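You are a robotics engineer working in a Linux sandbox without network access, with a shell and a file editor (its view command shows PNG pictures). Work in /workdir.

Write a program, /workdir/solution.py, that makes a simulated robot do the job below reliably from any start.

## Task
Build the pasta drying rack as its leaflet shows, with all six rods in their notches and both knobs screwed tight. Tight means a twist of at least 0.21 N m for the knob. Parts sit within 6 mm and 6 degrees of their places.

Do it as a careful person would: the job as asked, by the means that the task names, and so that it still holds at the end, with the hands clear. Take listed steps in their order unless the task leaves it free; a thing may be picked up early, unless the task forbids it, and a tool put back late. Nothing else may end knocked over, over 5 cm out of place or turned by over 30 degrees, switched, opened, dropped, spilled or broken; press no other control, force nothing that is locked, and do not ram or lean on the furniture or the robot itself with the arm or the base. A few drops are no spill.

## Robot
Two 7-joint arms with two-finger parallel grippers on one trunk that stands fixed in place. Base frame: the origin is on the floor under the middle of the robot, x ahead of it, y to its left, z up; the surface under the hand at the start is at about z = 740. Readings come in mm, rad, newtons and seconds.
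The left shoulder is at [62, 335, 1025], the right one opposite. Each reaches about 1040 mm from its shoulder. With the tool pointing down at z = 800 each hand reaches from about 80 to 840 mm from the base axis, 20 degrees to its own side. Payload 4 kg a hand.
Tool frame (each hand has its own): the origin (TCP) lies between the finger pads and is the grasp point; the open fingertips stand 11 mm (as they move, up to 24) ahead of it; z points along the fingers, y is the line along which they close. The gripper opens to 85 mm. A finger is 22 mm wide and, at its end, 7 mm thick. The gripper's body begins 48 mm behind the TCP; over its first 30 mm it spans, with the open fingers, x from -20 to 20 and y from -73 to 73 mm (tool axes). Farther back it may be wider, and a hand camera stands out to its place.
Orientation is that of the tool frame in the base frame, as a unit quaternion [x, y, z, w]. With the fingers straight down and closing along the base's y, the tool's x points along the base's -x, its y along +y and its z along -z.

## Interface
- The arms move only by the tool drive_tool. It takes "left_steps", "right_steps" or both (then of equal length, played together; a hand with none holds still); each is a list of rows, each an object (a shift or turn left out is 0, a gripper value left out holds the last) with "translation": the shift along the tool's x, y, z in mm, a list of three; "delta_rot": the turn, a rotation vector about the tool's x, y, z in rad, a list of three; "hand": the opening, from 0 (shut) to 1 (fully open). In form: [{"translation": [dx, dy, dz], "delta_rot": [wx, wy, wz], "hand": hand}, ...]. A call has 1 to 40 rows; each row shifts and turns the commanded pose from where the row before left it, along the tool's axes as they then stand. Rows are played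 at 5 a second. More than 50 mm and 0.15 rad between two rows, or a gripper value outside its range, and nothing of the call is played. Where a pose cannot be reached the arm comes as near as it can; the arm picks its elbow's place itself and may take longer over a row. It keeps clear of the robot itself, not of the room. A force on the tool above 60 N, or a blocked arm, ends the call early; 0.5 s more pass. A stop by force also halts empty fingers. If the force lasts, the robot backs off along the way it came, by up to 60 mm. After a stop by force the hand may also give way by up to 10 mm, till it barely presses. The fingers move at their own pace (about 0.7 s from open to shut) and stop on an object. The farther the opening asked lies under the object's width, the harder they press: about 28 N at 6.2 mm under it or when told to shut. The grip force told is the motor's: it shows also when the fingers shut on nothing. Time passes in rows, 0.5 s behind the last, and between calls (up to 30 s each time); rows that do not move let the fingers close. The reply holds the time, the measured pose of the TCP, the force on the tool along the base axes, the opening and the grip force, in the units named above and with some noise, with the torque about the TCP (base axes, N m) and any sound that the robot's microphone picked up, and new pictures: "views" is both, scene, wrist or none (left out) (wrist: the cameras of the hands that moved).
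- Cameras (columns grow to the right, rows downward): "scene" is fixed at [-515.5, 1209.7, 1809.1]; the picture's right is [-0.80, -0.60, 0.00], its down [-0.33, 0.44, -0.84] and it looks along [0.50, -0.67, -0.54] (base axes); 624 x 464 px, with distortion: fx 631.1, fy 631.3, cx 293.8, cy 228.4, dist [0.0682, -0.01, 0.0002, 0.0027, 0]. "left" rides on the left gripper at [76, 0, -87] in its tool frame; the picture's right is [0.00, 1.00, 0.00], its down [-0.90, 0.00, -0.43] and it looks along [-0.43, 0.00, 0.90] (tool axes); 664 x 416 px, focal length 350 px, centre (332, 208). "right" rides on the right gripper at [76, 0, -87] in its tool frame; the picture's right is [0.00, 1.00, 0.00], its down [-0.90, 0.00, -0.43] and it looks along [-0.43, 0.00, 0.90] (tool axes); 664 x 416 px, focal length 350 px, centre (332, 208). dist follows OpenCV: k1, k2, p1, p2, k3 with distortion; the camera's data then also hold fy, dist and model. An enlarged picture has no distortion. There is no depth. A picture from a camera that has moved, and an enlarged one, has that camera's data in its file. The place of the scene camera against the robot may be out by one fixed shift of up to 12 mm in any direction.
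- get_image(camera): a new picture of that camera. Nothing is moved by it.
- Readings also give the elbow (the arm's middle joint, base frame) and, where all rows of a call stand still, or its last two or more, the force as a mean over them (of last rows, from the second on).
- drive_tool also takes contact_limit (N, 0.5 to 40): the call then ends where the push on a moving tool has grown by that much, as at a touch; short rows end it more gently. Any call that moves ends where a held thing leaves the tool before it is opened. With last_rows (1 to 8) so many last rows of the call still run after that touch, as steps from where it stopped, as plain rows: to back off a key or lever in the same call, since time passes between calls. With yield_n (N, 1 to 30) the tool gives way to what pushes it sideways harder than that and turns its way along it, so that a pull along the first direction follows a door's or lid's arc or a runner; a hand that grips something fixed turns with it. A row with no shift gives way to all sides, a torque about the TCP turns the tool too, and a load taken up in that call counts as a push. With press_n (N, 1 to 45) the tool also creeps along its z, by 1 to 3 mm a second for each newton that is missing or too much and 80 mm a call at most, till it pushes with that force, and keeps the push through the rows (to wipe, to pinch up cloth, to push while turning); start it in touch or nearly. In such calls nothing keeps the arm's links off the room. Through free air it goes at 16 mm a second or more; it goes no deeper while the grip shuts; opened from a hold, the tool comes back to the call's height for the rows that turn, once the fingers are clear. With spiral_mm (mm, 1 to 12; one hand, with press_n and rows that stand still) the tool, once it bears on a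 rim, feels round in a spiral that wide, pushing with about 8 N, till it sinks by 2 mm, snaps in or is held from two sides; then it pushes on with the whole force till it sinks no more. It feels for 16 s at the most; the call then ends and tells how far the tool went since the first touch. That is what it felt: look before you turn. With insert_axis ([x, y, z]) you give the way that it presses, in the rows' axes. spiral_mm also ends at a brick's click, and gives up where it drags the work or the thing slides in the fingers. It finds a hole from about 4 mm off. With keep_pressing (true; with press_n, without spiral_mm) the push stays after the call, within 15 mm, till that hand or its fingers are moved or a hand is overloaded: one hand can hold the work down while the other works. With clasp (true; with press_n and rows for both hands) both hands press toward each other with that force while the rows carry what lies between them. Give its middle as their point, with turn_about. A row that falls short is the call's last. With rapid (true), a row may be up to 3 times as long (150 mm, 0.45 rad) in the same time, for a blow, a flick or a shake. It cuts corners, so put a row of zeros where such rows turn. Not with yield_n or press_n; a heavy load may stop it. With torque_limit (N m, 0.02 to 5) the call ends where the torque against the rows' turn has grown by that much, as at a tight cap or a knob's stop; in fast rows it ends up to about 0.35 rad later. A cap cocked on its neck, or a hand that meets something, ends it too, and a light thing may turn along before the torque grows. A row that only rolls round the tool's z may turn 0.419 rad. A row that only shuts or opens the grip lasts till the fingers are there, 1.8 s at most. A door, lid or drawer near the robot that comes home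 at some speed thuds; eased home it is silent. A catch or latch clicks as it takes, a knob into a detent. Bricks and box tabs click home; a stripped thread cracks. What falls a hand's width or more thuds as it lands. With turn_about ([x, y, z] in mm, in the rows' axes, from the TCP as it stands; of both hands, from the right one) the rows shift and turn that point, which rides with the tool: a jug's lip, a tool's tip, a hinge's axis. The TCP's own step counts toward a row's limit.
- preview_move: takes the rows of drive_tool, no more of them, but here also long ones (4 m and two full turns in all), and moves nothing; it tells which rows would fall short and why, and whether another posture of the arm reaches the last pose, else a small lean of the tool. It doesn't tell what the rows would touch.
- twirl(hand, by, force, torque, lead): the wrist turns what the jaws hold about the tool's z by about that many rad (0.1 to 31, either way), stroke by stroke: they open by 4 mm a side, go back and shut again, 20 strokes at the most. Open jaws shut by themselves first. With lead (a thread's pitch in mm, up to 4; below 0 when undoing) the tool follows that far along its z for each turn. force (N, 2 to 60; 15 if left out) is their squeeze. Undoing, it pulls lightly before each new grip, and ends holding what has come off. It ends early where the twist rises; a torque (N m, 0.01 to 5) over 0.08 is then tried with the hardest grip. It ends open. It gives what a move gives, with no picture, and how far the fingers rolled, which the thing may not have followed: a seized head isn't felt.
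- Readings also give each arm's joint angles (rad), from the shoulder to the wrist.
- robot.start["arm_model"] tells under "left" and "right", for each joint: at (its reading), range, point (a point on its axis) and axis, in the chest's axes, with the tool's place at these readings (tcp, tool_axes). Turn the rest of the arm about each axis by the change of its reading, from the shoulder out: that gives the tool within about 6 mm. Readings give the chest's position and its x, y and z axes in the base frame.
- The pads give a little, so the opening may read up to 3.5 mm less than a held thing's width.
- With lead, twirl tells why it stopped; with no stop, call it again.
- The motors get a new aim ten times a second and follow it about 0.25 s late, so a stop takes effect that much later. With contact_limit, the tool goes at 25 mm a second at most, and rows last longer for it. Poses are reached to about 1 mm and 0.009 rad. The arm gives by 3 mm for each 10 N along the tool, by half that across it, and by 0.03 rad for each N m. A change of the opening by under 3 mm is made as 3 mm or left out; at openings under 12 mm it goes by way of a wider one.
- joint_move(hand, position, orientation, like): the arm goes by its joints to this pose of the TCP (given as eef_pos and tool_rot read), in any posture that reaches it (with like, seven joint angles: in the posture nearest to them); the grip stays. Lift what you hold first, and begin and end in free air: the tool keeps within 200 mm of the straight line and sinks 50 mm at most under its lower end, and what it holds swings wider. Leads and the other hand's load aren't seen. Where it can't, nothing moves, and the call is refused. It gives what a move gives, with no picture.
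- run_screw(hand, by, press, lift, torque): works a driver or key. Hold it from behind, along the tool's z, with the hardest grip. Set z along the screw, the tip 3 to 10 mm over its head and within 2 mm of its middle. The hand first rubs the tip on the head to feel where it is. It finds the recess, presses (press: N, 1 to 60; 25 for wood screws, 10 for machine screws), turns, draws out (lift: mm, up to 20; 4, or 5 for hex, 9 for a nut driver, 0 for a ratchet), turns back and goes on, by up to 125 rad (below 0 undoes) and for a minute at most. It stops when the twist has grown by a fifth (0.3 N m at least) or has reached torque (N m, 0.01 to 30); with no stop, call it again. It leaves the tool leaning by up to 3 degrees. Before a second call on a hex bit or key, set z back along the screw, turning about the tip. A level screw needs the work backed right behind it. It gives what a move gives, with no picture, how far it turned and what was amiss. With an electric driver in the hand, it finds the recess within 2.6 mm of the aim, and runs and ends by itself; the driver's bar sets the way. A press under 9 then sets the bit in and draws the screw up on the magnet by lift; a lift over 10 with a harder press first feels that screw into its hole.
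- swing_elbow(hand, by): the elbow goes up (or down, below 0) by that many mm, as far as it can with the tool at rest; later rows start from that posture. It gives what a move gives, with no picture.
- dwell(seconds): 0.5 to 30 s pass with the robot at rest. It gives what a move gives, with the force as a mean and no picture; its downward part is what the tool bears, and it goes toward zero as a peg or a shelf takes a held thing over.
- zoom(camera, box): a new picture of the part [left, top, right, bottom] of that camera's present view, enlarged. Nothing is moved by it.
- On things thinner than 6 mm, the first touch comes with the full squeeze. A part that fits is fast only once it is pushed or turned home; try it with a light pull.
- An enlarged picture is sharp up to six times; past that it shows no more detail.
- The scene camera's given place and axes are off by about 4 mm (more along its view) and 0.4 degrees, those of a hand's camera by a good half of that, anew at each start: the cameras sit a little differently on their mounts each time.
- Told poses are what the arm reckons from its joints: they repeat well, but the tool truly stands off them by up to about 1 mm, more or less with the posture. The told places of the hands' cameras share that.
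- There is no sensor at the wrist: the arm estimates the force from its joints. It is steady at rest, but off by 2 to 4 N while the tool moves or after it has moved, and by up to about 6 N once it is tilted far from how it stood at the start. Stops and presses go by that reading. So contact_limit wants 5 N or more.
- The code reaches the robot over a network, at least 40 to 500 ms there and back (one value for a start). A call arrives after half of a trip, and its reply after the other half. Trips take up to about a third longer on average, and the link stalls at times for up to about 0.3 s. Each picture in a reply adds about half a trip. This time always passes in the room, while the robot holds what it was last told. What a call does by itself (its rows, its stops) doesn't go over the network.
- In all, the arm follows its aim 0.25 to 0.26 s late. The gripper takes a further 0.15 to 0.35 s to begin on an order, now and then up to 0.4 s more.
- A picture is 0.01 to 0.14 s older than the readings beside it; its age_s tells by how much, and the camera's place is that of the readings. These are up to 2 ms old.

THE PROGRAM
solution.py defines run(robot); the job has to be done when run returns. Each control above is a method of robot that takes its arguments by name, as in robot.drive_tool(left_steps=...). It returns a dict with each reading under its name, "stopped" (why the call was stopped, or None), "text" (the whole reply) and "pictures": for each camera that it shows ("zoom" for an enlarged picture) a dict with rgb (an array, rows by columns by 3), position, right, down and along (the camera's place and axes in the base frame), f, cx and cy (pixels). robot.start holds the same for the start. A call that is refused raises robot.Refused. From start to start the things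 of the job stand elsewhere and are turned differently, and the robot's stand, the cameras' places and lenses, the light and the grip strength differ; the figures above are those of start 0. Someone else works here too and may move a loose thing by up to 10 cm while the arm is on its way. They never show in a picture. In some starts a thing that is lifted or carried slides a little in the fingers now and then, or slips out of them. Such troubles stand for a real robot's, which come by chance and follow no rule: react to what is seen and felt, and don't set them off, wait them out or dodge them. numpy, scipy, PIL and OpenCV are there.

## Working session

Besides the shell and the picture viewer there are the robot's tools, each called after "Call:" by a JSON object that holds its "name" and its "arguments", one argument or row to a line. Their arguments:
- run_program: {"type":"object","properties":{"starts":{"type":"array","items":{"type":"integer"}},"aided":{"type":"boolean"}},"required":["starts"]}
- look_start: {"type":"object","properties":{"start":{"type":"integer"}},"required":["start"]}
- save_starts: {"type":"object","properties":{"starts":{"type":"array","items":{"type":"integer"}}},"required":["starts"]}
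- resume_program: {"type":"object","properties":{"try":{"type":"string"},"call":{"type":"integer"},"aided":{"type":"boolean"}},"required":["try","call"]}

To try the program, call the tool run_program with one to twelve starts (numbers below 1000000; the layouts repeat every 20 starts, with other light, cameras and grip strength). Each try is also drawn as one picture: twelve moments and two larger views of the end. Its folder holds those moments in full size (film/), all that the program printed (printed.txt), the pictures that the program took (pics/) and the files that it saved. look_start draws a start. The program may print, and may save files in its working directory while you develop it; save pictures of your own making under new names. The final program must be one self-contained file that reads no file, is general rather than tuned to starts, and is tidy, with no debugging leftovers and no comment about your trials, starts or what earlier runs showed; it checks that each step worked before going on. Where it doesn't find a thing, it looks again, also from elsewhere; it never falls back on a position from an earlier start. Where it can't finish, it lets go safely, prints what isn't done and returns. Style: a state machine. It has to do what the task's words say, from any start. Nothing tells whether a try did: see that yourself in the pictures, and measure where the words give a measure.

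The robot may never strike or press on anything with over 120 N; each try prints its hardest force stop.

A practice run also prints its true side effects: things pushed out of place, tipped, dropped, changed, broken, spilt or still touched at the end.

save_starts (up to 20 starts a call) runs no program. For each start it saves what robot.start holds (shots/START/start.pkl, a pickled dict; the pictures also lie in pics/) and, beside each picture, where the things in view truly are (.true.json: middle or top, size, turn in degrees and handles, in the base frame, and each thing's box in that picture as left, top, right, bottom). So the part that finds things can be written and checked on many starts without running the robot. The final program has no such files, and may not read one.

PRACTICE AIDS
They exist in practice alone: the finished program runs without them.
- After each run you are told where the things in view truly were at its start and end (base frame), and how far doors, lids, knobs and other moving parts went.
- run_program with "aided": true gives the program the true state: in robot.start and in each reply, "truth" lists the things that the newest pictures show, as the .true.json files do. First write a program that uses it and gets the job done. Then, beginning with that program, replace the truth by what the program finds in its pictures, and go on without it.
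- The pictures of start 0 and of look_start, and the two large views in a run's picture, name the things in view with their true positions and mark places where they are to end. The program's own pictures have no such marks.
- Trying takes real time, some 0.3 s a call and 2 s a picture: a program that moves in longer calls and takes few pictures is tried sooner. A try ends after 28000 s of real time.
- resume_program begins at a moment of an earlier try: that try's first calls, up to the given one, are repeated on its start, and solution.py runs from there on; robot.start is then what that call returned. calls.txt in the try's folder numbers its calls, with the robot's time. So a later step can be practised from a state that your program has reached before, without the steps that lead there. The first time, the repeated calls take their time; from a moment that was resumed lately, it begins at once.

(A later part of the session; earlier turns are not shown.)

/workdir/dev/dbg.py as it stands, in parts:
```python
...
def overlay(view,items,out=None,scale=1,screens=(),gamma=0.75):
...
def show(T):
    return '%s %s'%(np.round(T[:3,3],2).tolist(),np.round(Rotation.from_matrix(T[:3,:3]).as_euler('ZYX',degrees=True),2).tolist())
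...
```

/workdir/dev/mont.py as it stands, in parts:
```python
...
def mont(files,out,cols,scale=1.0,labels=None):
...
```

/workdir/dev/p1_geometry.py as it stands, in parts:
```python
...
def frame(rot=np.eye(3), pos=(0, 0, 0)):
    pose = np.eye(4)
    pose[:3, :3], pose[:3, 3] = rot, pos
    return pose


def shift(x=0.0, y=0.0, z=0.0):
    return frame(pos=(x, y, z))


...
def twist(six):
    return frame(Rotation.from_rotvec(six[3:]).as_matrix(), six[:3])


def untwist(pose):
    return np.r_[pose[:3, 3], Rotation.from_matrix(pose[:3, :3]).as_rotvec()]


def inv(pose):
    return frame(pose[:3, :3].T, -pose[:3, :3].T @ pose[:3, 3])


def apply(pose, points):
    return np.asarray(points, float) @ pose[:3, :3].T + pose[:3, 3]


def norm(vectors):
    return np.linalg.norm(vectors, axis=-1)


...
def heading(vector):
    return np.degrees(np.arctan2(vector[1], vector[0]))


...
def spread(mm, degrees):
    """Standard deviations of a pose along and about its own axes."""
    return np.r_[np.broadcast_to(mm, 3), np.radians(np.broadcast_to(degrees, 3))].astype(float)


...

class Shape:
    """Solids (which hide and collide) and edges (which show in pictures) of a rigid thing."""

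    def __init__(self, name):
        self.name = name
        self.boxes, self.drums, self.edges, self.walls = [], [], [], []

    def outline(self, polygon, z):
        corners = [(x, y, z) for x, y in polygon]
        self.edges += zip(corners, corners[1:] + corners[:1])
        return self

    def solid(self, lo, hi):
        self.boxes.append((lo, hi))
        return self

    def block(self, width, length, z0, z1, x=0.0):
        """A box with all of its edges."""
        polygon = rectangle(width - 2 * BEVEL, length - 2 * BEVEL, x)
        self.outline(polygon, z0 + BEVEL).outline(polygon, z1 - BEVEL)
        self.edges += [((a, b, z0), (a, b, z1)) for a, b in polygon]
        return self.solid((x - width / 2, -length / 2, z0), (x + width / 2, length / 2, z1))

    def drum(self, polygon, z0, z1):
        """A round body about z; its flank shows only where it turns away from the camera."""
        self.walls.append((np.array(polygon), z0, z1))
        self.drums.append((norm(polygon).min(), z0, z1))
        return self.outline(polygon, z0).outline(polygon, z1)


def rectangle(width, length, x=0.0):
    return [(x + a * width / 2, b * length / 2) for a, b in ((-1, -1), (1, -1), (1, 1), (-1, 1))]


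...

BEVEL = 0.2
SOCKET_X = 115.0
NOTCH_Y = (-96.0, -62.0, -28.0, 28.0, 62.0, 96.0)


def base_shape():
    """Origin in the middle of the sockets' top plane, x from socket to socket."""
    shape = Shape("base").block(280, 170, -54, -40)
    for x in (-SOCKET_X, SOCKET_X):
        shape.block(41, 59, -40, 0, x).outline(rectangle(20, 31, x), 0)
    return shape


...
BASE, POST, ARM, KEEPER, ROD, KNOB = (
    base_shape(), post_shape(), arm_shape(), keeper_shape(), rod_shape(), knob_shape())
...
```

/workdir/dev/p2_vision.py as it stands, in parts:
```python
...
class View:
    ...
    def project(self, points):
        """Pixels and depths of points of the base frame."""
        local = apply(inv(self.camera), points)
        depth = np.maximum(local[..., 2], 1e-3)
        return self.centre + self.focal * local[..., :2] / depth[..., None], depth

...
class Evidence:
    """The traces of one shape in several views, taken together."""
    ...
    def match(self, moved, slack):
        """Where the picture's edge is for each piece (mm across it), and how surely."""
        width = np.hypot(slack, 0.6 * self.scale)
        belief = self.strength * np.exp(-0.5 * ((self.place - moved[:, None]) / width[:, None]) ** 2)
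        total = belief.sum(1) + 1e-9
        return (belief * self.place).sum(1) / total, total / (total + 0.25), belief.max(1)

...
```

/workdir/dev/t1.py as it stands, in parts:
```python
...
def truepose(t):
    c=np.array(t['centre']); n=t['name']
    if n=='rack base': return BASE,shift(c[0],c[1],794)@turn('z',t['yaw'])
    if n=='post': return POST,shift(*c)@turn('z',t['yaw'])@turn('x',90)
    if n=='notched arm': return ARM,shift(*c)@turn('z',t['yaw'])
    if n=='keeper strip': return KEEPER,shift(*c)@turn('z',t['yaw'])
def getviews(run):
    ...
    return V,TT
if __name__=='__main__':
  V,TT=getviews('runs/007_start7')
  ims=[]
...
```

View /workdir/dev/m1.png

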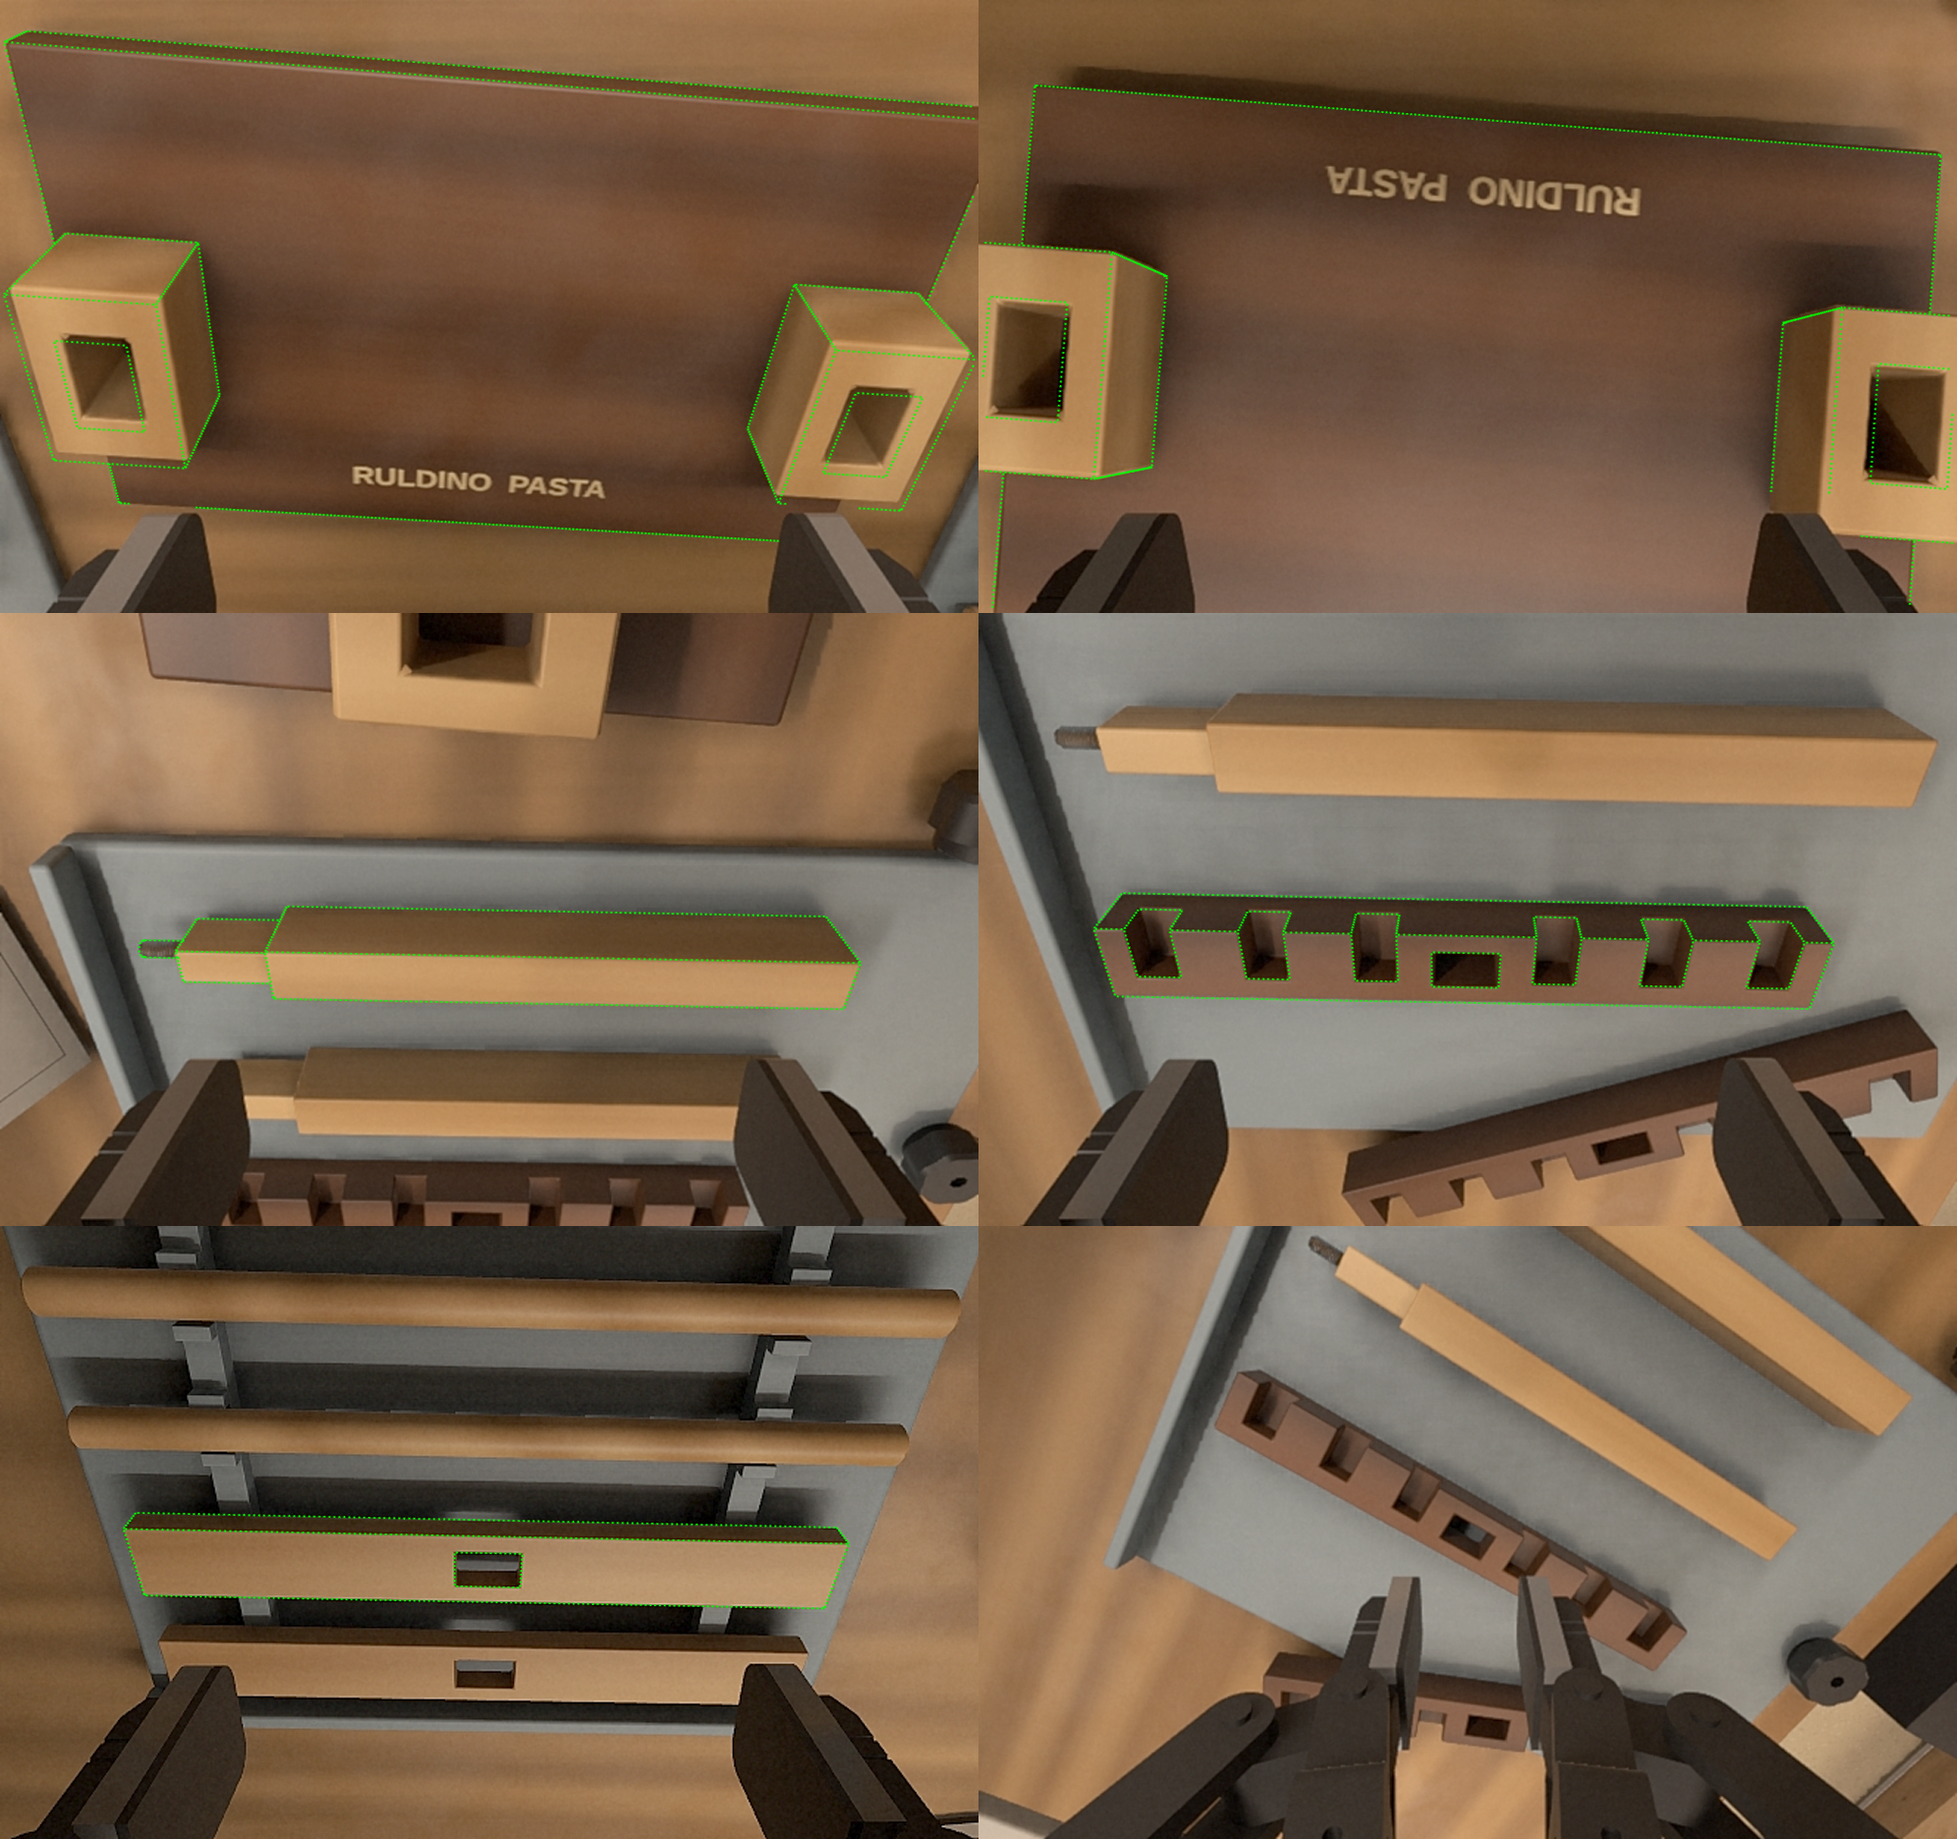

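```bash
cd /workdir; cat > dev/t2.py <<'E'
exec(open('dev/t1.py').read().split("if __name__")[0])
def bundle(groups,model='cam',focal=True,verbose=True):
    # groups: list of [shape,pose,views]; params: cam twist(6), focal(1), world shift(3), poses
    X=np.eye(4); k=1.0
    for g in groups:
        for v in g[2]:
            if not hasattr(v,'told'): v.told=v.camera.copy(); v.f0=v.focal
    allv=[v for g in groups for v in g[2]]
    rel=[inv(v.tool)@v.told for v in allv]; mean=rel[0]@twist(np.mean([untwist(inv(rel[0])@r) for r in rel],0))
    for it in range(5):
        for v in allv:
            v.camera=(v.told if model=='cam' else v.tool@mean)@X; v.focal=v.f0*k
        n=7+6*len(groups); H=np.diag(np.r_[spread(5,1)**-2,1e2 if focal else 1e12,np.tile(spread(50,10)**-2,len(groups))]); b=np.zeros(n); res=[]
        for gi,g in enumerate(groups):
            for v in g[2]:
                f=Fit([v],g[0],g[1],spread(3,1.5) if it<2 else spread(1,.5))
                e=Evidence([v],g[0],f.pose,2.0); t,bel,_=e.match(np.zeros(e.count),0.3); tr=e.traces[0]
                loc=apply(inv(f.pose),tr.points); P=apply(g[1],loc)
                r=t+((tr.points-P)*tr.push).sum(1)
                pc=apply(inv(v.camera),P); gc=tr.push@v.camera[:3,:3]; go=tr.push@g[1][:3,:3]
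                J=np.zeros((e.count,n)); J[:,:6]=-np.c_[gc,np.cross(pc,gc)]; J[:,6]=(gc[:,:2]*pc[:,:2]).sum(1); J[:,7+6*gi:13+6*gi]=np.c_[go,np.cross(loc,go)]
                w=bel*e.weight; H+=J.T@(J*w[:,None]); b+=J.T@(w*r); res.append(np.sqrt((w*r*r).sum()/w.sum()))
        d=np.linalg.solve(H,b); X=X@twist(d[:6]); k*=1+d[6]
        for gi,g in enumerate(groups): g[1]=g[1]@twist(d[7+6*gi:13+6*gi])
    print(model,'X',untwist(X)*[1,1,1,57.3,57.3,57.3],'k %.4f'%k,'rms %.3f'%np.mean(res))
    if verbose:
        for g in groups: print('   ',g[0].name,show(g[1]))
    return X
def edge_report(shape,pose,views):
    E=np.array(shape.edges,float); acc={}
    for v in views:
        f=Fit([v],shape,pose,spread(.4,.1))
        e=Evidence([v],shape,f.pose,4.0); tr=e.traces[0]; loc=apply(inv(f.pose),tr.points)
        d=E[:,1]-E[:,0]; s=np.clip(((loc[:,None]-E[None,:,0])*d).sum(2)/(d*d).sum(1),0,1)
        dist=norm(loc[:,None]-E[None,:,0]-s[...,None]*d); idx=dist.argmin(1)
        for i in set(idx):
            m=(idx==i)&(dist.min(1)<1e-3)
            if m.sum()<2: continue
            bins=np.arange(-3,3,.05)
            sc=(e.strength[m][:,:,None]*np.exp(-.5*((e.place[m][:,:,None]-bins)/.25)**2)).sum(1).mean(0)*np.exp(-.5*(bins/3)**2)
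            if sc.max()>.35: acc.setdefault(i,[]).append((e.jacobian[m,:3].mean(0),bins[sc.argmax()]))
    for i in sorted(acc):
        A=np.array([a for a,_ in acc[i]]); y=np.array([b for _,b in acc[i]]); w=np.ones(len(y))
        if len(y)<3: continue
        for _ in range(6):
            x=np.linalg.solve(A.T@(A*w[:,None])+.03*np.eye(3),A.T@(w*y)); w=1/(1+((A@x-y)/.25)**2)
        print('   ',E[i,0],E[i,1],'n',len(y),'off',x,'mad %.2f'%np.median(abs(A@x-y)))
if __name__=='__main__':
  for run in ('runs/007_start7','runs/007_start4'):
    V,TT=getviews(run)
    G=[[*truepose(TT['post']),V['post']],[*truepose(TT['notched arm']),V['notched arm']]]
    bundle(G,'tool',True,False); bundle(G,'cam',True,False); bundle(G,'tool',False); X=bundle(G,'cam',False)
    if '7'==run[-1]:
        for v in V['base']: v.camera=v.camera@X
        f=Fit(V['base'],BASE,truepose(TT['rack base'])[1],spread([2,2,.3],[.1,.1,1])); print(show(f.pose))
        edge_report(BASE,f.pose,V['base'])
E
python3 dev/t2.py
```

```text
tool X [ 0.42  0.5  -2.64 -0.19 -0.11 -0.05] k 0.9965 rms 0.197
cam X [-0.42  0.26 -3.48 -0.26  0.02 -0.07] k 0.9994 rms 0.201
tool X [ 0.45  0.39 -3.46 -0.22 -0.11 -0.05] k 1.0000 rms 0.197
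    post [436.8, 345.73, 763.39] [88.79, -0.41, 89.98]
    arm [442.63, 475.6, 760.66] [-91.27, -0.11, 0.14]
cam X [-0.43  0.23 -3.63 -0.27  0.02 -0.08] k 1.0000 rms 0.201
    post [437.2, 345.6, 763.38] [88.83, -0.24, 90.03]
    arm [443.09, 475.46, 760.88] [-91.25, 0.07, 0.07]
[432.01, 128.41, 794.79] [-94.24, -0.25, 0.16]
    [-139.8  -84.8  -40.2] [139.8 -84.8 -40.2] n 20 off [-0.    0.21  1.37] mad 0.15
    [139.8 -84.8 -40.2] [139.8  84.8 -40.2] n 18 off [0.37 0.   1.25] mad 0.37
    [139.8  84.8 -40.2] [-139.8   84.8  -40.2] n 19 off [0.   0.13 1.04] mad 0.19
    [-139.8   84.8  -40.2] [-139.8  -84.8  -40.2] n 19 off [0.08 0.   3.28] mad 0.33
    [-135.3  -29.3  -39.8] [-94.7 -29.3 -39.8] n 7 off [-0.   -0.69  1.06] mad 0.53
    [-94.7 -29.3 -39.8] [-94.7  29.3 -39.8] n 19 off [ 0.02 -0.    3.47] mad 0.49
    [-94.7  29.3 -39.8] [-135.3   29.3  -39.8] n 6 off [-0.    0.17  0.87] mad 0.06
    [-135.3  -29.3   -0.2] [-94.7 -29.3  -0.2] n 17 off [-0.   -0.61 -1.59] mad 0.24
    [-94.7 -29.3  -0.2] [-94.7  29.3  -0.2] n 18 off [ 0.37  0.   -0.57] mad 0.28
    [-94.7  29.3  -0.2] [-135.3   29.3   -0.2] n 16 off [-0.    0.23 -2.05] mad 0.22
    [-135.3   29.3   -0.2] [-135.3  -29.3   -0.2] n 15 off [ 0.1  -0.    0.09] mad 0.16
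    [-135.3  -29.3  -40. ] [-135.3  -29.3    0. ] n 7 off [-0.58 -0.82  0.  ] mad 0.33
    [-94.7 -29.3 -40. ] [-94.7 -29.3   0. ] n 18 off [ 0.34 -0.14 -0.  ] mad 0.16
    [-94.7  29.3 -40. ] [-94.7  29.3   0. ] n 14 off [-0.14 -0.94  0.  ] mad 0.25
    [-135.3   29.3  -40. ] [-135.3   29.3    0. ] n 4 off [-0.3   0.08  0.  ] mad 0.20
    [-125.   -15.5    0. ] [-105.   -15.5    0. ] n 17 off [ 0.    0.99 -0.94] mad 0.19
    [-105.   -15.5    0. ] [-105.    15.5    0. ] n 18 off [-0.63  0.   -0.04] mad 0.15
    [-105.    15.5    0. ] [-125.    15.5    0. ] n 15 off [-0.   -1.43 -1.24] mad 0.19
    [-125.    15.5    0. ] [-125.   -15.5    0. ] n 16 off [ 0.55 -0.   -0.88] mad 0.38
    [ 94.7 -29.3 -39.8] [135.3 -29.3 -39.8] n 8 off [ 0.   -0.72  2.03] mad 0.48
    [135.3  29.3 -39.8] [ 94.7  29.3 -39.8] n 6 off [0.   0.58 1.91] mad 0.06
    [ 94.7  29.3 -39.8] [ 94.7 -29.3 -39.8] n 18 off [-0.16 -0.    2.52] mad 0.28
    [ 94.7 -29.3  -0.2] [135.3 -29.3  -0.2] n 19 off [ 0.   -0.31 -1.42] mad 0.26
    [135.3 -29.3  -0.2] [135.3  29.3  -0.2] n 16 off [ 0.03 -0.   -0.6 ] mad 0.22
    [135.3  29.3  -0.2] [94.7 29.3 -0.2] n 20 off [ 0.    0.48 -1.71] mad 0.10
    [94.7 29.3 -0.2] [ 94.7 -29.3  -0.2] n 20 off [-0.34 -0.   -1.42] mad 0.25
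    [ 94.7 -29.3 -40. ] [ 94.7 -29.3   0. ] n 12 off [ 0.34 -0.51  0.  ] mad 0.25
    [135.3 -29.3 -40. ] [135.3 -29.3   0. ] n 5 off [ 0.86  0.47 -0.  ] mad 0.21
    [135.3  29.3 -40. ] [135.3  29.3   0. ] n 6 off [1.58 0.13 0.  ] mad 0.06
    [ 94.7  29.3 -40. ] [94.7 29.3  0. ] n 16 off [0.05 0.01 0.  ] mad 0.44
    [105.  -15.5   0. ] [125.  -15.5   0. ] n 18 off [ 0.    1.15 -1.31] mad 0.19
    [125.  -15.5   0. ] [125.   15.5   0. ] n 19 off [-0.75  0.   -1.05] mad 0.29
    [125.   15.5   0. ] [105.   15.5   0. ] n 19 off [-0.   -0.75 -1.38] mad 0.33
    [105.   15.5   0. ] [105.  -15.5   0. ] n 20 off [ 0.73 -0.   -0.97] mad 0.26
tool X [ 1.8  -0.06 -2.78 -0.02 -0.01  0.18] k 1.0062 rms 0.248
cam X [ 1.74 -1.19 -2.04 -0.19  0.09  0.2 ] k 1.0017 rms 0.250
tool X [ 1.79  0.14 -1.35  0.03 -0.01  0.18] k 1.0000 rms 0.249
    post [431.15, 362.87, 764.32] [87.86, -0.67, 90.02]
    arm [438.21, 492.3, 761.8] [-92.17, 0.56, 0.06]
cam X [ 1.73 -1.12 -1.64 -0.17  0.09  0.2 ] k 1.0000 rms 0.251
    post [430.56, 362.31, 764.85] [87.87, -0.67, 90.12]
    arm [437.52, 491.88, 762.14] [-92.21, 0.8, 0.01]
```

```bash
cd /workdir; cat > dev/t3.py <<'E'
exec(open('dev/t2.py').read().split("if __name__")[0])
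from scipy.optimize import least_squares
for run in ('runs/007_start7','runs/007_start4'):
    V,TT=getviews(run)
    vs=V['base'][::2]+V['post']+V['notched arm']
    C0=inv(vs[0].tool)@vs[0].camera
    for v in vs[:14:1]:
        C=frame(np.c_[[0,1,0],[-.9026,0,-.4305],[-.4305,0,.9026]],[75.7,0,-87])
        d=v.camera[:3,3]-apply(v.tool,C[:3,3]); r=Rotation.from_matrix(v.camera[:3,:3]@(v.tool@C)[:3,:3].T).as_rotvec()
        if '7'==run[-1]: print('yaw %4d'%heading(-v.tool[:3,0]),v.tool[:3,3].round(),d,r*1000)
    def res(x):
        out=[]
        for v in vs:
            P=v.tool@C0@twist(x[:6]); P=frame(Rotation.from_rotvec(x[9:12]).as_matrix()@P[:3,:3],P[:3,3]+x[6:9])
            out.append(untwist(inv(P)@v.camera)*[1,1,1,1000,1000,1000])
        return np.array(out)
    s=least_squares(lambda x:(res(x)*[1,1,1,.1,.1,.1]).ravel(),np.zeros(12)); print(s.x[6:9],s.x[9:]*1000,res(s.x).std(0),res(np.zeros(12)).std(0))
E
python3 dev/t3.py
```

```text
Traceback (most recent call last):
  File "/workdir/dev/t3.py", line 1, in <module>
    exec(open('dev/t2.py').read().split("if __name__")[0])
    ~~~~^^^^^^^^^^^^^^^^^^^^^^^^^^^^^^^^^^^^^^^^^^^^^^^^^^
  File "<string>", line 1
    exec(open('dev/t1.py').read().split("
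                                        ^
SyntaxError: unterminated string literal (detected at line 1)
```

```bash
cd /workdir; sed -i '1s/.*/exec(open("dev\/t2.py").read().rsplit("\\nif __name__",1)[0])/' dev/t3.py; python3 dev/t3.py
```

```text
yaw    0 [ 424.  129. 1008.] [0.66 0.26 0.02] [-1.92  0.94  0.12]
yaw   45 [407. 104. 975.] [0.55 0.28 0.13] [-1.15  1.07 -1.44]
yaw   90 [ 433.  122. 1008.] [0.66 0.16 0.16] [-2.15  1.75 -1.79]
yaw  134 [387. 173. 967.] [0.3  0.29 0.23] [-2.52  0.78  0.33]
yaw  179 [ 439.  130. 1008.] [0.74 0.39 0.13] [-1.33  0.33  0.23]
yaw -135 [457. 154. 975.] [0.49 0.12 0.11] [-0.45  0.14 -0.24]
yaw -179 [487. 129. 919.] [0.56 0.5  0.21] [-2.4   0.11 -1.02]
yaw   89 [432.  75. 918.] [0.37 0.1  0.34] [-1.1   1.4  -1.37]
yaw    0 [390. 129. 923.] [0.64 0.41 0.26] [-2.06  1.88 -0.16]
yaw    0 [463. 129. 895.] [0.86 0.4  0.14] [-1.45  2.14 -1.24]
yaw    0 [435. 346. 956.] [1.07 0.15 0.22] [ 0.1   1.3  -0.96]
yaw   90 [437. 378. 883.] [0.55 0.12 0.08] [-0.91  2.08 -1.05]
yaw   90 [436. 303. 878.] [0.43 0.19 0.14] [-1.45  1.34 -0.29]
yaw   60 [472. 407. 866.] [0.72 0.3  0.11] [-1.62  1.39 -0.86]
[0.59 0.21 0.02] [-1.25  1.03 -0.1 ] [0.15 0.17 0.12 0.67 0.7  0.69] [0.36 0.45 0.16 0.83 1.35 0.9 ]
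[-0.26 -0.57  0.24] [ 0.67  1.77 -0.56] [0.16 0.16 0.17 0.83 0.58 0.66] [0.39 0.4  0.27 1.52 1.12 0.85]
```

```bash
cd /workdir; sed -i 's/block(280, 170, -54, -40)/block(280, 170, -54, -38)/; s/shape.block(41, 59, -40, 0, x).outline(rectangle(20, 31, x), 0)/shape.block(41.4, 60, -38, 0, x).outline(rectangle(19.2, 29.4, x), -0.3)/' dev/p1_geometry.py; cat > dev/t4.py <<'E'
exec(open("dev/t2.py").read().rsplit("\nif __name__",1)[0])
ims=[]
for run in ('runs/007_start7','runs/007_start4'):
    V,TT=getviews(run)
    G=[[*truepose(TT['post']),V['post']],[*truepose(TT['notched arm']),V['notched arm']],[*truepose(TT['rack base']),V['base']]]
    bundle(G,'tool',False)
    if run[-1]=='7': edge_report(*G[0])
    if run[-1]=='4': edge_report(*G[2])
    for k in (13,15,19):
        v=V['base'][k]; f=Fit([v],BASE,G[2][1],spread(1,.3)); im=overlay(v,[(BASE,f.pose)],scale=3)
        u=[v.project(apply(f.pose,[x,0,-10]))[0]*3 for x in (-115,115)]; u=min(u,key=lambda u:norm(u-v.size*1.5)).astype(int)
        ims.append(im[max(0,u[1]-280):u[1]+280,max(0,u[0]-280):u[0]+280])
mont(ims,'dev/m1.png',3)
E
python3 dev/t4.py
```

```text
tool X [-0.15  0.68 -4.14 -0.17  0.   -0.41] k 1.0000 rms 0.388
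    post [436.88, 345.71, 763.51] [89.18, -0.34, 89.95]
    arm [442.67, 475.57, 760.89] [-90.89, -0.25, 0.18]
    base [431.95, 128.52, 794.77] [-93.94, -0.07, 0.28]
    [   8.8   13.8 -111.8] [  -8.8   13.8 -111.8] n 4 off [-0.    0.5  -0.08] mad 0.05
    [  8.8 -13.8  67.8] [ 8.8 13.8 67.8] n 3 off [-0.12 -0.    0.3 ] mad 0.05
    [ 8.8 13.8 67.8] [-8.8 13.8 67.8] n 5 off [0.   0.17 0.1 ] mad 0.06
    [   8.8   13.8 -112. ] [ 8.8 13.8 68. ] n 5 off [-0.02 -0.06 -0.  ] mad 0.04
    [  -8.8   13.8 -112. ] [-8.8 13.8 68. ] n 5 off [ 0.04 -0.11 -0.  ] mad 0.03
    [ 5.8  9.8 96.8] [-5.8  9.8 96.8] n 4 off [0.   0.28 0.28] mad 0.04
    [-5.8  9.8 96.8] [-5.8 -9.8 96.8] n 4 off [0.46 0.   0.2 ] mad 0.05
    [ 5.8  9.8 68. ] [ 5.8  9.8 97. ] n 5 off [-0.14  0.01 -0.  ] mad 0.06
    [-5.8  9.8 68. ] [-5.8  9.8 97. ] n 5 off [ 0.25 -0.44 -0.  ] mad 0.18
tool X [ 2.14  1.1  -2.05  0.25 -0.04  0.53] k 1.0000 rms 0.508
    post [431.18, 363.01, 764.48] [87.52, -0.46, 90.1]
    arm [438.18, 492.42, 762.05] [-92.52, 0.32, 0.01]
    base [385.87, 133.41, 796.41] [162.68, -0.06, -0.07]
    [139.8  84.8 -53.8] [-139.8   84.8  -53.8] n 4 off [ 0.   -0.28 -0.96] mad 0.10
    [-139.8  -84.8  -38.2] [139.8 -84.8 -38.2] n 20 off [-0.   -0.19 -0.37] mad 0.11
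    [139.8 -84.8 -38.2] [139.8  84.8 -38.2] n 15 off [-0.04 -0.    0.15] mad 0.09
    [139.8  84.8 -38.2] [-139.8   84.8  -38.2] n 20 off [-0.   -0.07  0.66] mad 0.08
    [-139.8   84.8  -38.2] [-139.8  -84.8  -38.2] n 17 off [-0.22 -0.    0.61] mad 0.16
    [-139.8   84.8  -54. ] [-139.8   84.8  -38. ] n 4 off [-0.11 -0.42  0.  ] mad 0.25
    [-135.5  -29.8  -37.8] [-94.5 -29.8 -37.8] n 5 off [ 0.    0.58 -0.15] mad 0.10
    [-94.5 -29.8 -37.8] [-94.5  29.8 -37.8] n 17 off [0.56 0.   2.19] mad 0.18
    [-94.5  29.8 -37.8] [-135.5   29.8  -37.8] n 8 off [ 0.   -0.24  0.65] mad 0.71
    [-135.5  -29.8   -0.2] [-94.5 -29.8  -0.2] n 17 off [-0.    0.34 -1.42] mad 0.07
    [-94.5 -29.8  -0.2] [-94.5  29.8  -0.2] n 18 off [ 0.17  0.   -1.05] mad 0.15
    [-94.5  29.8  -0.2] [-135.5   29.8   -0.2] n 17 off [-0.   -0.11 -1.6 ] mad 0.17
    [-135.5   29.8   -0.2] [-135.5  -29.8   -0.2] n 13 off [-0.44 -0.   -1.52] mad 0.08
    [-135.5  -29.8  -38. ] [-135.5  -29.8    0. ] n 3 off [-0.21  0.78 -0.  ] mad 0.09
    [-94.5 -29.8 -38. ] [-94.5 -29.8   0. ] n 13 off [-0.81  0.88  0.  ] mad 0.43
    [-94.5  29.8 -38. ] [-94.5  29.8   0. ] n 11 off [-1.28 -0.05 -0.  ] mad 0.23
    [-135.5   29.8  -38. ] [-135.5   29.8    0. ] n 9 off [-0.32  0.41  0.  ] mad 0.53
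    [-124.6  -14.7   -0.3] [-105.4  -14.7   -0.3] n 15 off [ 0.    0.81 -0.94] mad 0.26
    [-105.4  -14.7   -0.3] [-105.4   14.7   -0.3] n 17 off [-0.55 -0.    0.37] mad 0.30
    [-105.4   14.7   -0.3] [-124.6   14.7   -0.3] n 17 off [-0.   -0.22 -0.87] mad 0.09
    [-124.6   14.7   -0.3] [-124.6  -14.7   -0.3] n 15 off [ 0.15  0.   -0.86] mad 0.26
    [ 94.5 -29.8 -37.8] [135.5 -29.8 -37.8] n 4 off [-0.   -0.16  1.14] mad 0.24
    [135.5  29.8 -37.8] [ 94.5  29.8 -37.8] n 8 off [ 0.   -0.38  0.58] mad 0.83
    [ 94.5  29.8 -37.8] [ 94.5 -29.8 -37.8] n 18 off [-0.15  0.    1.17] mad 0.30
    [ 94.5 -29.8  -0.2] [135.5 -29.8  -0.2] n 17 off [-0.   -0.07 -1.37] mad 0.12
    [135.5 -29.8  -0.2] [135.5  29.8  -0.2] n 13 off [ 0.64 -0.   -0.9 ] mad 0.23
    [135.5  29.8  -0.2] [94.5 29.8 -0.2] n 16 off [-0.    0.16 -1.03] mad 0.18
    [94.5 29.8 -0.2] [ 94.5 -29.8  -0.2] n 20 off [-0.18  0.   -2.33] mad 0.19
    [ 94.5 -29.8 -38. ] [ 94.5 -29.8   0. ] n 13 off [ 0.35 -0.11 -0.  ] mad 0.33
    [135.5 -29.8 -38. ] [135.5 -29.8   0. ] n 5 off [-1.65 -0.15 -0.  ] mad 0.11
    [135.5  29.8 -38. ] [135.5  29.8   0. ] n 4 off [ 0.97 -0.15  0.  ] mad 0.06
    [ 94.5  29.8 -38. ] [94.5 29.8  0. ] n 11 off [0.53 0.37 0.  ] mad 0.15
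    [105.4 -14.7  -0.3] [124.6 -14.7  -0.3] n 15 off [-0.    0.43 -0.85] mad 0.30
    [124.6 -14.7  -0.3] [124.6  14.7  -0.3] n 15 off [ 0.26 -0.   -2.24] mad 0.26
    [124.6  14.7  -0.3] [105.4  14.7  -0.3] n 15 off [ 0.   -0.35 -0.87] mad 0.16
    [105.4  14.7  -0.3] [105.4 -14.7  -0.3] n 17 off [ 0.85 -0.   -1.51] mad 0.45
```

View /workdir/dev/m1.png

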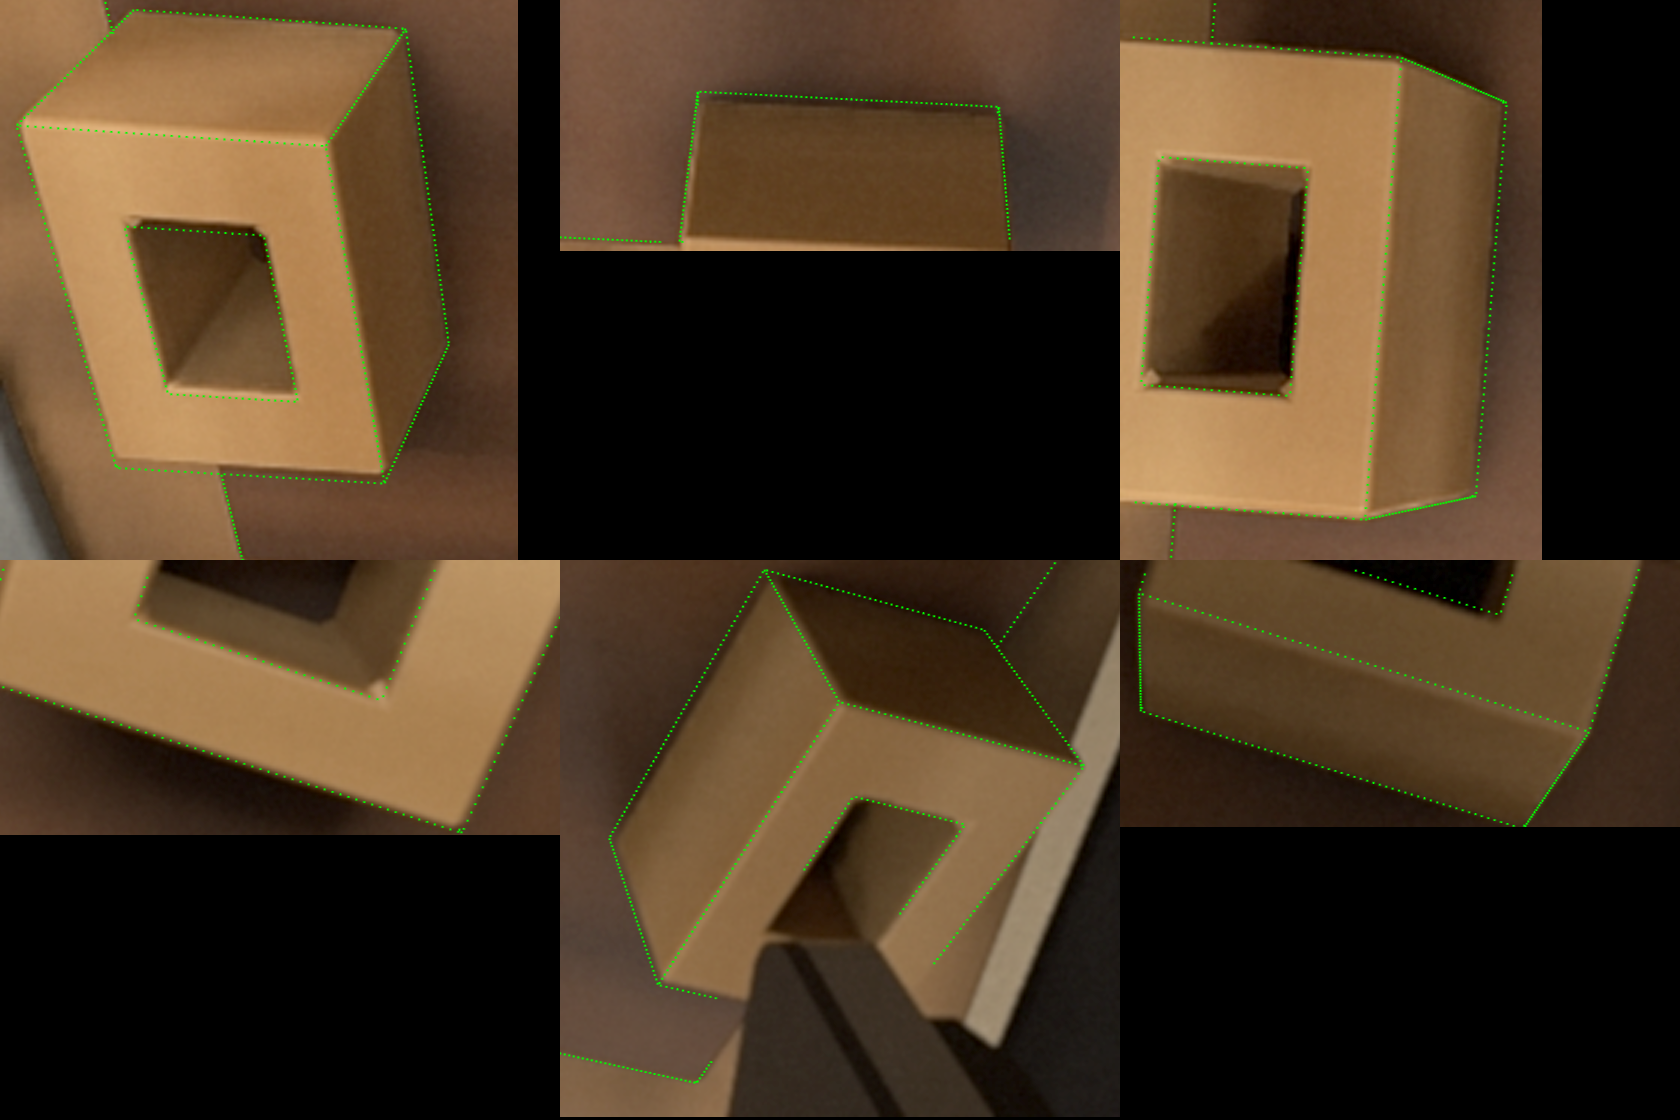

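```bash
cd /workdir; python3 - <<'E'
import re
s=open('dev/p1_geometry.py').read()
s=s.replace('''    def block(self, width, length, z0, z1, x=0.0):
        """A box with all of its edges."""
        polygon = rectangle(width - 2 * BEVEL, length - 2 * BEVEL, x)
        self.outline(polygon, z0 + BEVEL).outline(polygon, z1 - BEVEL)''','''    def block(self, width, length, z0, z1, x=0.0, bevel=BEVEL):
        """A box with all of its edges, which are rounded and so show a little inside."""
        polygon = rectangle(width - 2 * bevel, length - 2 * bevel, x)
        self.outline(polygon, z0 + bevel).outline(polygon, z1 - bevel)''')
s=s.replace("BEVEL = 0.2\n","").replace("class Shape:","BEVEL = 0.2\n\n\nclass Shape:")
s=s.replace("block(280, 170, -54, -38)","block(280, 170, -54, -36, bevel=0.3)").replace("shape.block(41.4, 60, -38, 0, x).outline(rectangle(19.2, 29.4, x), -0.3)","shape.block(42, 60, -36, 0, x, 0.45).outline(rectangle(19.2, 29.2, x), -0.4)")
open('dev/p1_geometry.py','w').write(s)
s=open('dev/t4.py').read()
s=s.replace("    if run[-1]=='7': edge_report(*G[0])\n    if run[-1]=='4': edge_report(*G[2])\n","    if run[-1]=='7': edge_report(*G[2])\n    print([round(Fit([v],BASE,G[2][1],spread(1,.3)).support,2) for v in V['base']])\n    print(np.array([untwist(inv(G[2][1])@Fit([v],BASE,G[2][1],spread([1,1,.2],[.02,.02,.5])).pose)[[0,1,5]]*[1,1,57.3] for v in V['base'][::2]]).T)\n")
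open('dev/t4.py','w').write(s)
E
python3 dev/t4.py
```

```text
tool X [-0.09  0.31 -3.71 -0.23 -0.01 -0.5 ] k 1.0000 rms 0.334
    post [436.83, 345.64, 763.41] [89.26, -0.39, 89.92]
    arm [442.65, 475.52, 760.73] [-90.8, -0.17, 0.2]
    base [432.02, 128.55, 793.69] [-93.84, -0.07, 0.22]
    [-139.7  -84.7  -36.3] [139.7 -84.7 -36.3] n 20 off [0.   0.19 0.08] mad 0.05
    [139.7 -84.7 -36.3] [139.7  84.7 -36.3] n 18 off [ 0.31  0.   -0.56] mad 0.05
    [139.7  84.7 -36.3] [-139.7   84.7  -36.3] n 19 off [ 0.    0.06 -0.45] mad 0.05
    [-139.7   84.7  -36.3] [-139.7  -84.7  -36.3] n 19 off [-0.27  0.   -0.44] mad 0.03
    [-135.55  -29.55  -35.55] [-94.45 -29.55 -35.55] n 7 off [ 0.   -1.04  1.11] mad 0.14
    [-94.45 -29.55 -35.55] [-94.45  29.55 -35.55] n 14 off [ 0.23 -0.    1.32] mad 0.10
    [-94.45  29.55 -35.55] [-135.55   29.55  -35.55] n 4 off [-0.    0.09 -0.2 ] mad 0.01
    [-135.55  -29.55   -0.45] [-94.45 -29.55  -0.45] n 17 off [ 0.   -0.3  -0.09] mad 0.16
    [-94.45 -29.55  -0.45] [-94.45  29.55  -0.45] n 17 off [ 0.   -0.   -0.12] mad 0.09
    [-94.45  29.55  -0.45] [-135.55   29.55   -0.45] n 14 off [-0.    0.1  -0.65] mad 0.09
    [-135.55   29.55   -0.45] [-135.55  -29.55   -0.45] n 15 off [ 0.12 -0.    0.59] mad 0.10
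    [-135.55  -29.55  -36.  ] [-135.55  -29.55    0.  ] n 7 off [ 1.17 -1.    0.  ] mad 0.10
    [-94.45 -29.55 -36.  ] [-94.45 -29.55   0.  ] n 14 off [ 0.04  0.07 -0.  ] mad 0.11
    [-94.45  29.55 -36.  ] [-94.45  29.55   0.  ] n 10 off [-0.4  -1.13 -0.  ] mad 0.20
    [-135.55   29.55  -36.  ] [-135.55   29.55    0.  ] n 3 off [-0.4  -0.36  0.  ] mad 0.03
    [-124.6  -14.6   -0.4] [-105.4  -14.6   -0.4] n 17 off [ 0.    0.05 -0.06] mad 0.12
    [-105.4  -14.6   -0.4] [-105.4   14.6   -0.4] n 18 off [-0.42 -0.    0.44] mad 0.18
    [-105.4   14.6   -0.4] [-124.6   14.6   -0.4] n 17 off [-0.   -0.33  0.28] mad 0.23
    [-124.6   14.6   -0.4] [-124.6  -14.6   -0.4] n 16 off [-0.07 -0.   -0.1 ] mad 0.09
    [ 94.45 -29.55 -35.55] [135.55 -29.55 -35.55] n 8 off [ 0.   -1.14  1.51] mad 0.08
    [135.55  29.55 -35.55] [ 94.45  29.55 -35.55] n 6 off [-0.    0.17 -0.2 ] mad 0.02
    [ 94.45  29.55 -35.55] [ 94.45 -29.55 -35.55] n 11 off [-0.24 -0.    1.29] mad 0.03
    [ 94.45 -29.55  -0.45] [135.55 -29.55  -0.45] n 17 off [ 0.   -0.3   0.45] mad 0.13
    [135.55 -29.55  -0.45] [135.55  29.55  -0.45] n 17 off [-0.12  0.    0.47] mad 0.05
    [135.55  29.55  -0.45] [94.45 29.55 -0.45] n 19 off [ 0.    0.17 -0.39] mad 0.08
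    [94.45 29.55 -0.45] [ 94.45 -29.55  -0.45] n 15 off [-0.    0.   -0.07] mad 0.05
    [ 94.45 -29.55 -36.  ] [ 94.45 -29.55   0.  ] n 8 off [ 0.26 -0.17 -0.  ] mad 0.11
    [135.55 -29.55 -36.  ] [135.55 -29.55   0.  ] n 5 off [ 0.89  0.64 -0.  ] mad 0.04
    [135.55  29.55 -36.  ] [135.55  29.55   0.  ] n 6 off [ 0.57 -0.25  0.  ] mad 0.06
    [ 94.45  29.55 -36.  ] [94.45 29.55  0.  ] n 9 off [ 0.29 -0.43 -0.  ] mad 0.18
    [105.4 -14.6  -0.4] [124.6 -14.6  -0.4] n 18 off [-0.    0.08  0.  ] mad 0.22
    [124.6 -14.6  -0.4] [124.6  14.6  -0.4] n 19 off [-0.09 -0.    0.17] mad 0.08
    [124.6  14.6  -0.4] [105.4  14.6  -0.4] n 19 off [-0.    0.09 -0.06] mad 0.16
    [105.4  14.6  -0.4] [105.4 -14.6  -0.4] n 20 off [0.41 0.   0.17] mad 0.10
[0.84, 0.88, 0.87, 0.86, 0.87, 0.91, 0.9, 0.92, 0.86, 0.93, 0.87, 0.91, 0.87, 0.85, 0.86, 0.9, 0.86, 0.91, 0.86, 0.89]
[[-0.12  0.15 -0.11 -0.63  0.44  0.13  0.03  0.32  0.12  0.01]
 [-0.05  0.08  0.27  0.27  0.04  0.34 -0.36 -0.13 -0.1   0.08]
 [-0.04  0.05  0.04 -0.09 -0.09 -0.04  0.1  -0.03 -0.07  0.03]]
tool X [ 1.92 -0.11 -1.43  0.03  0.02  0.65] k 1.0000 rms 0.422
    post [431.1, 362.8, 764.26] [87.39, -0.54, 90.12]
    arm [438.14, 492.22, 761.77] [-92.65, 0.4, -0.02]
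    base [385.88, 133.3, 795.18] [162.59, -0.11, 0.09]
[0.69, 0.8, 0.68, 0.8, 0.69, 0.74, 0.76, 0.89, 0.72, 0.86, 0.8, 0.86, 0.81, 0.87, 0.83, 0.84, 0.77, 0.92, 0.86, 0.89]
[[-0.07 -0.37  0.18  0.62 -0.02  0.27 -0.45 -0.12 -0.19 -0.54]
 [ 0.22 -0.79 -0.26  0.66 -0.22 -0.36  0.13 -0.36 -0.23  0.02]
 [ 0.02  0.19  0.1  -0.11  0.01 -0.01  0.02  0.04 -0.01 -0.02]]
```

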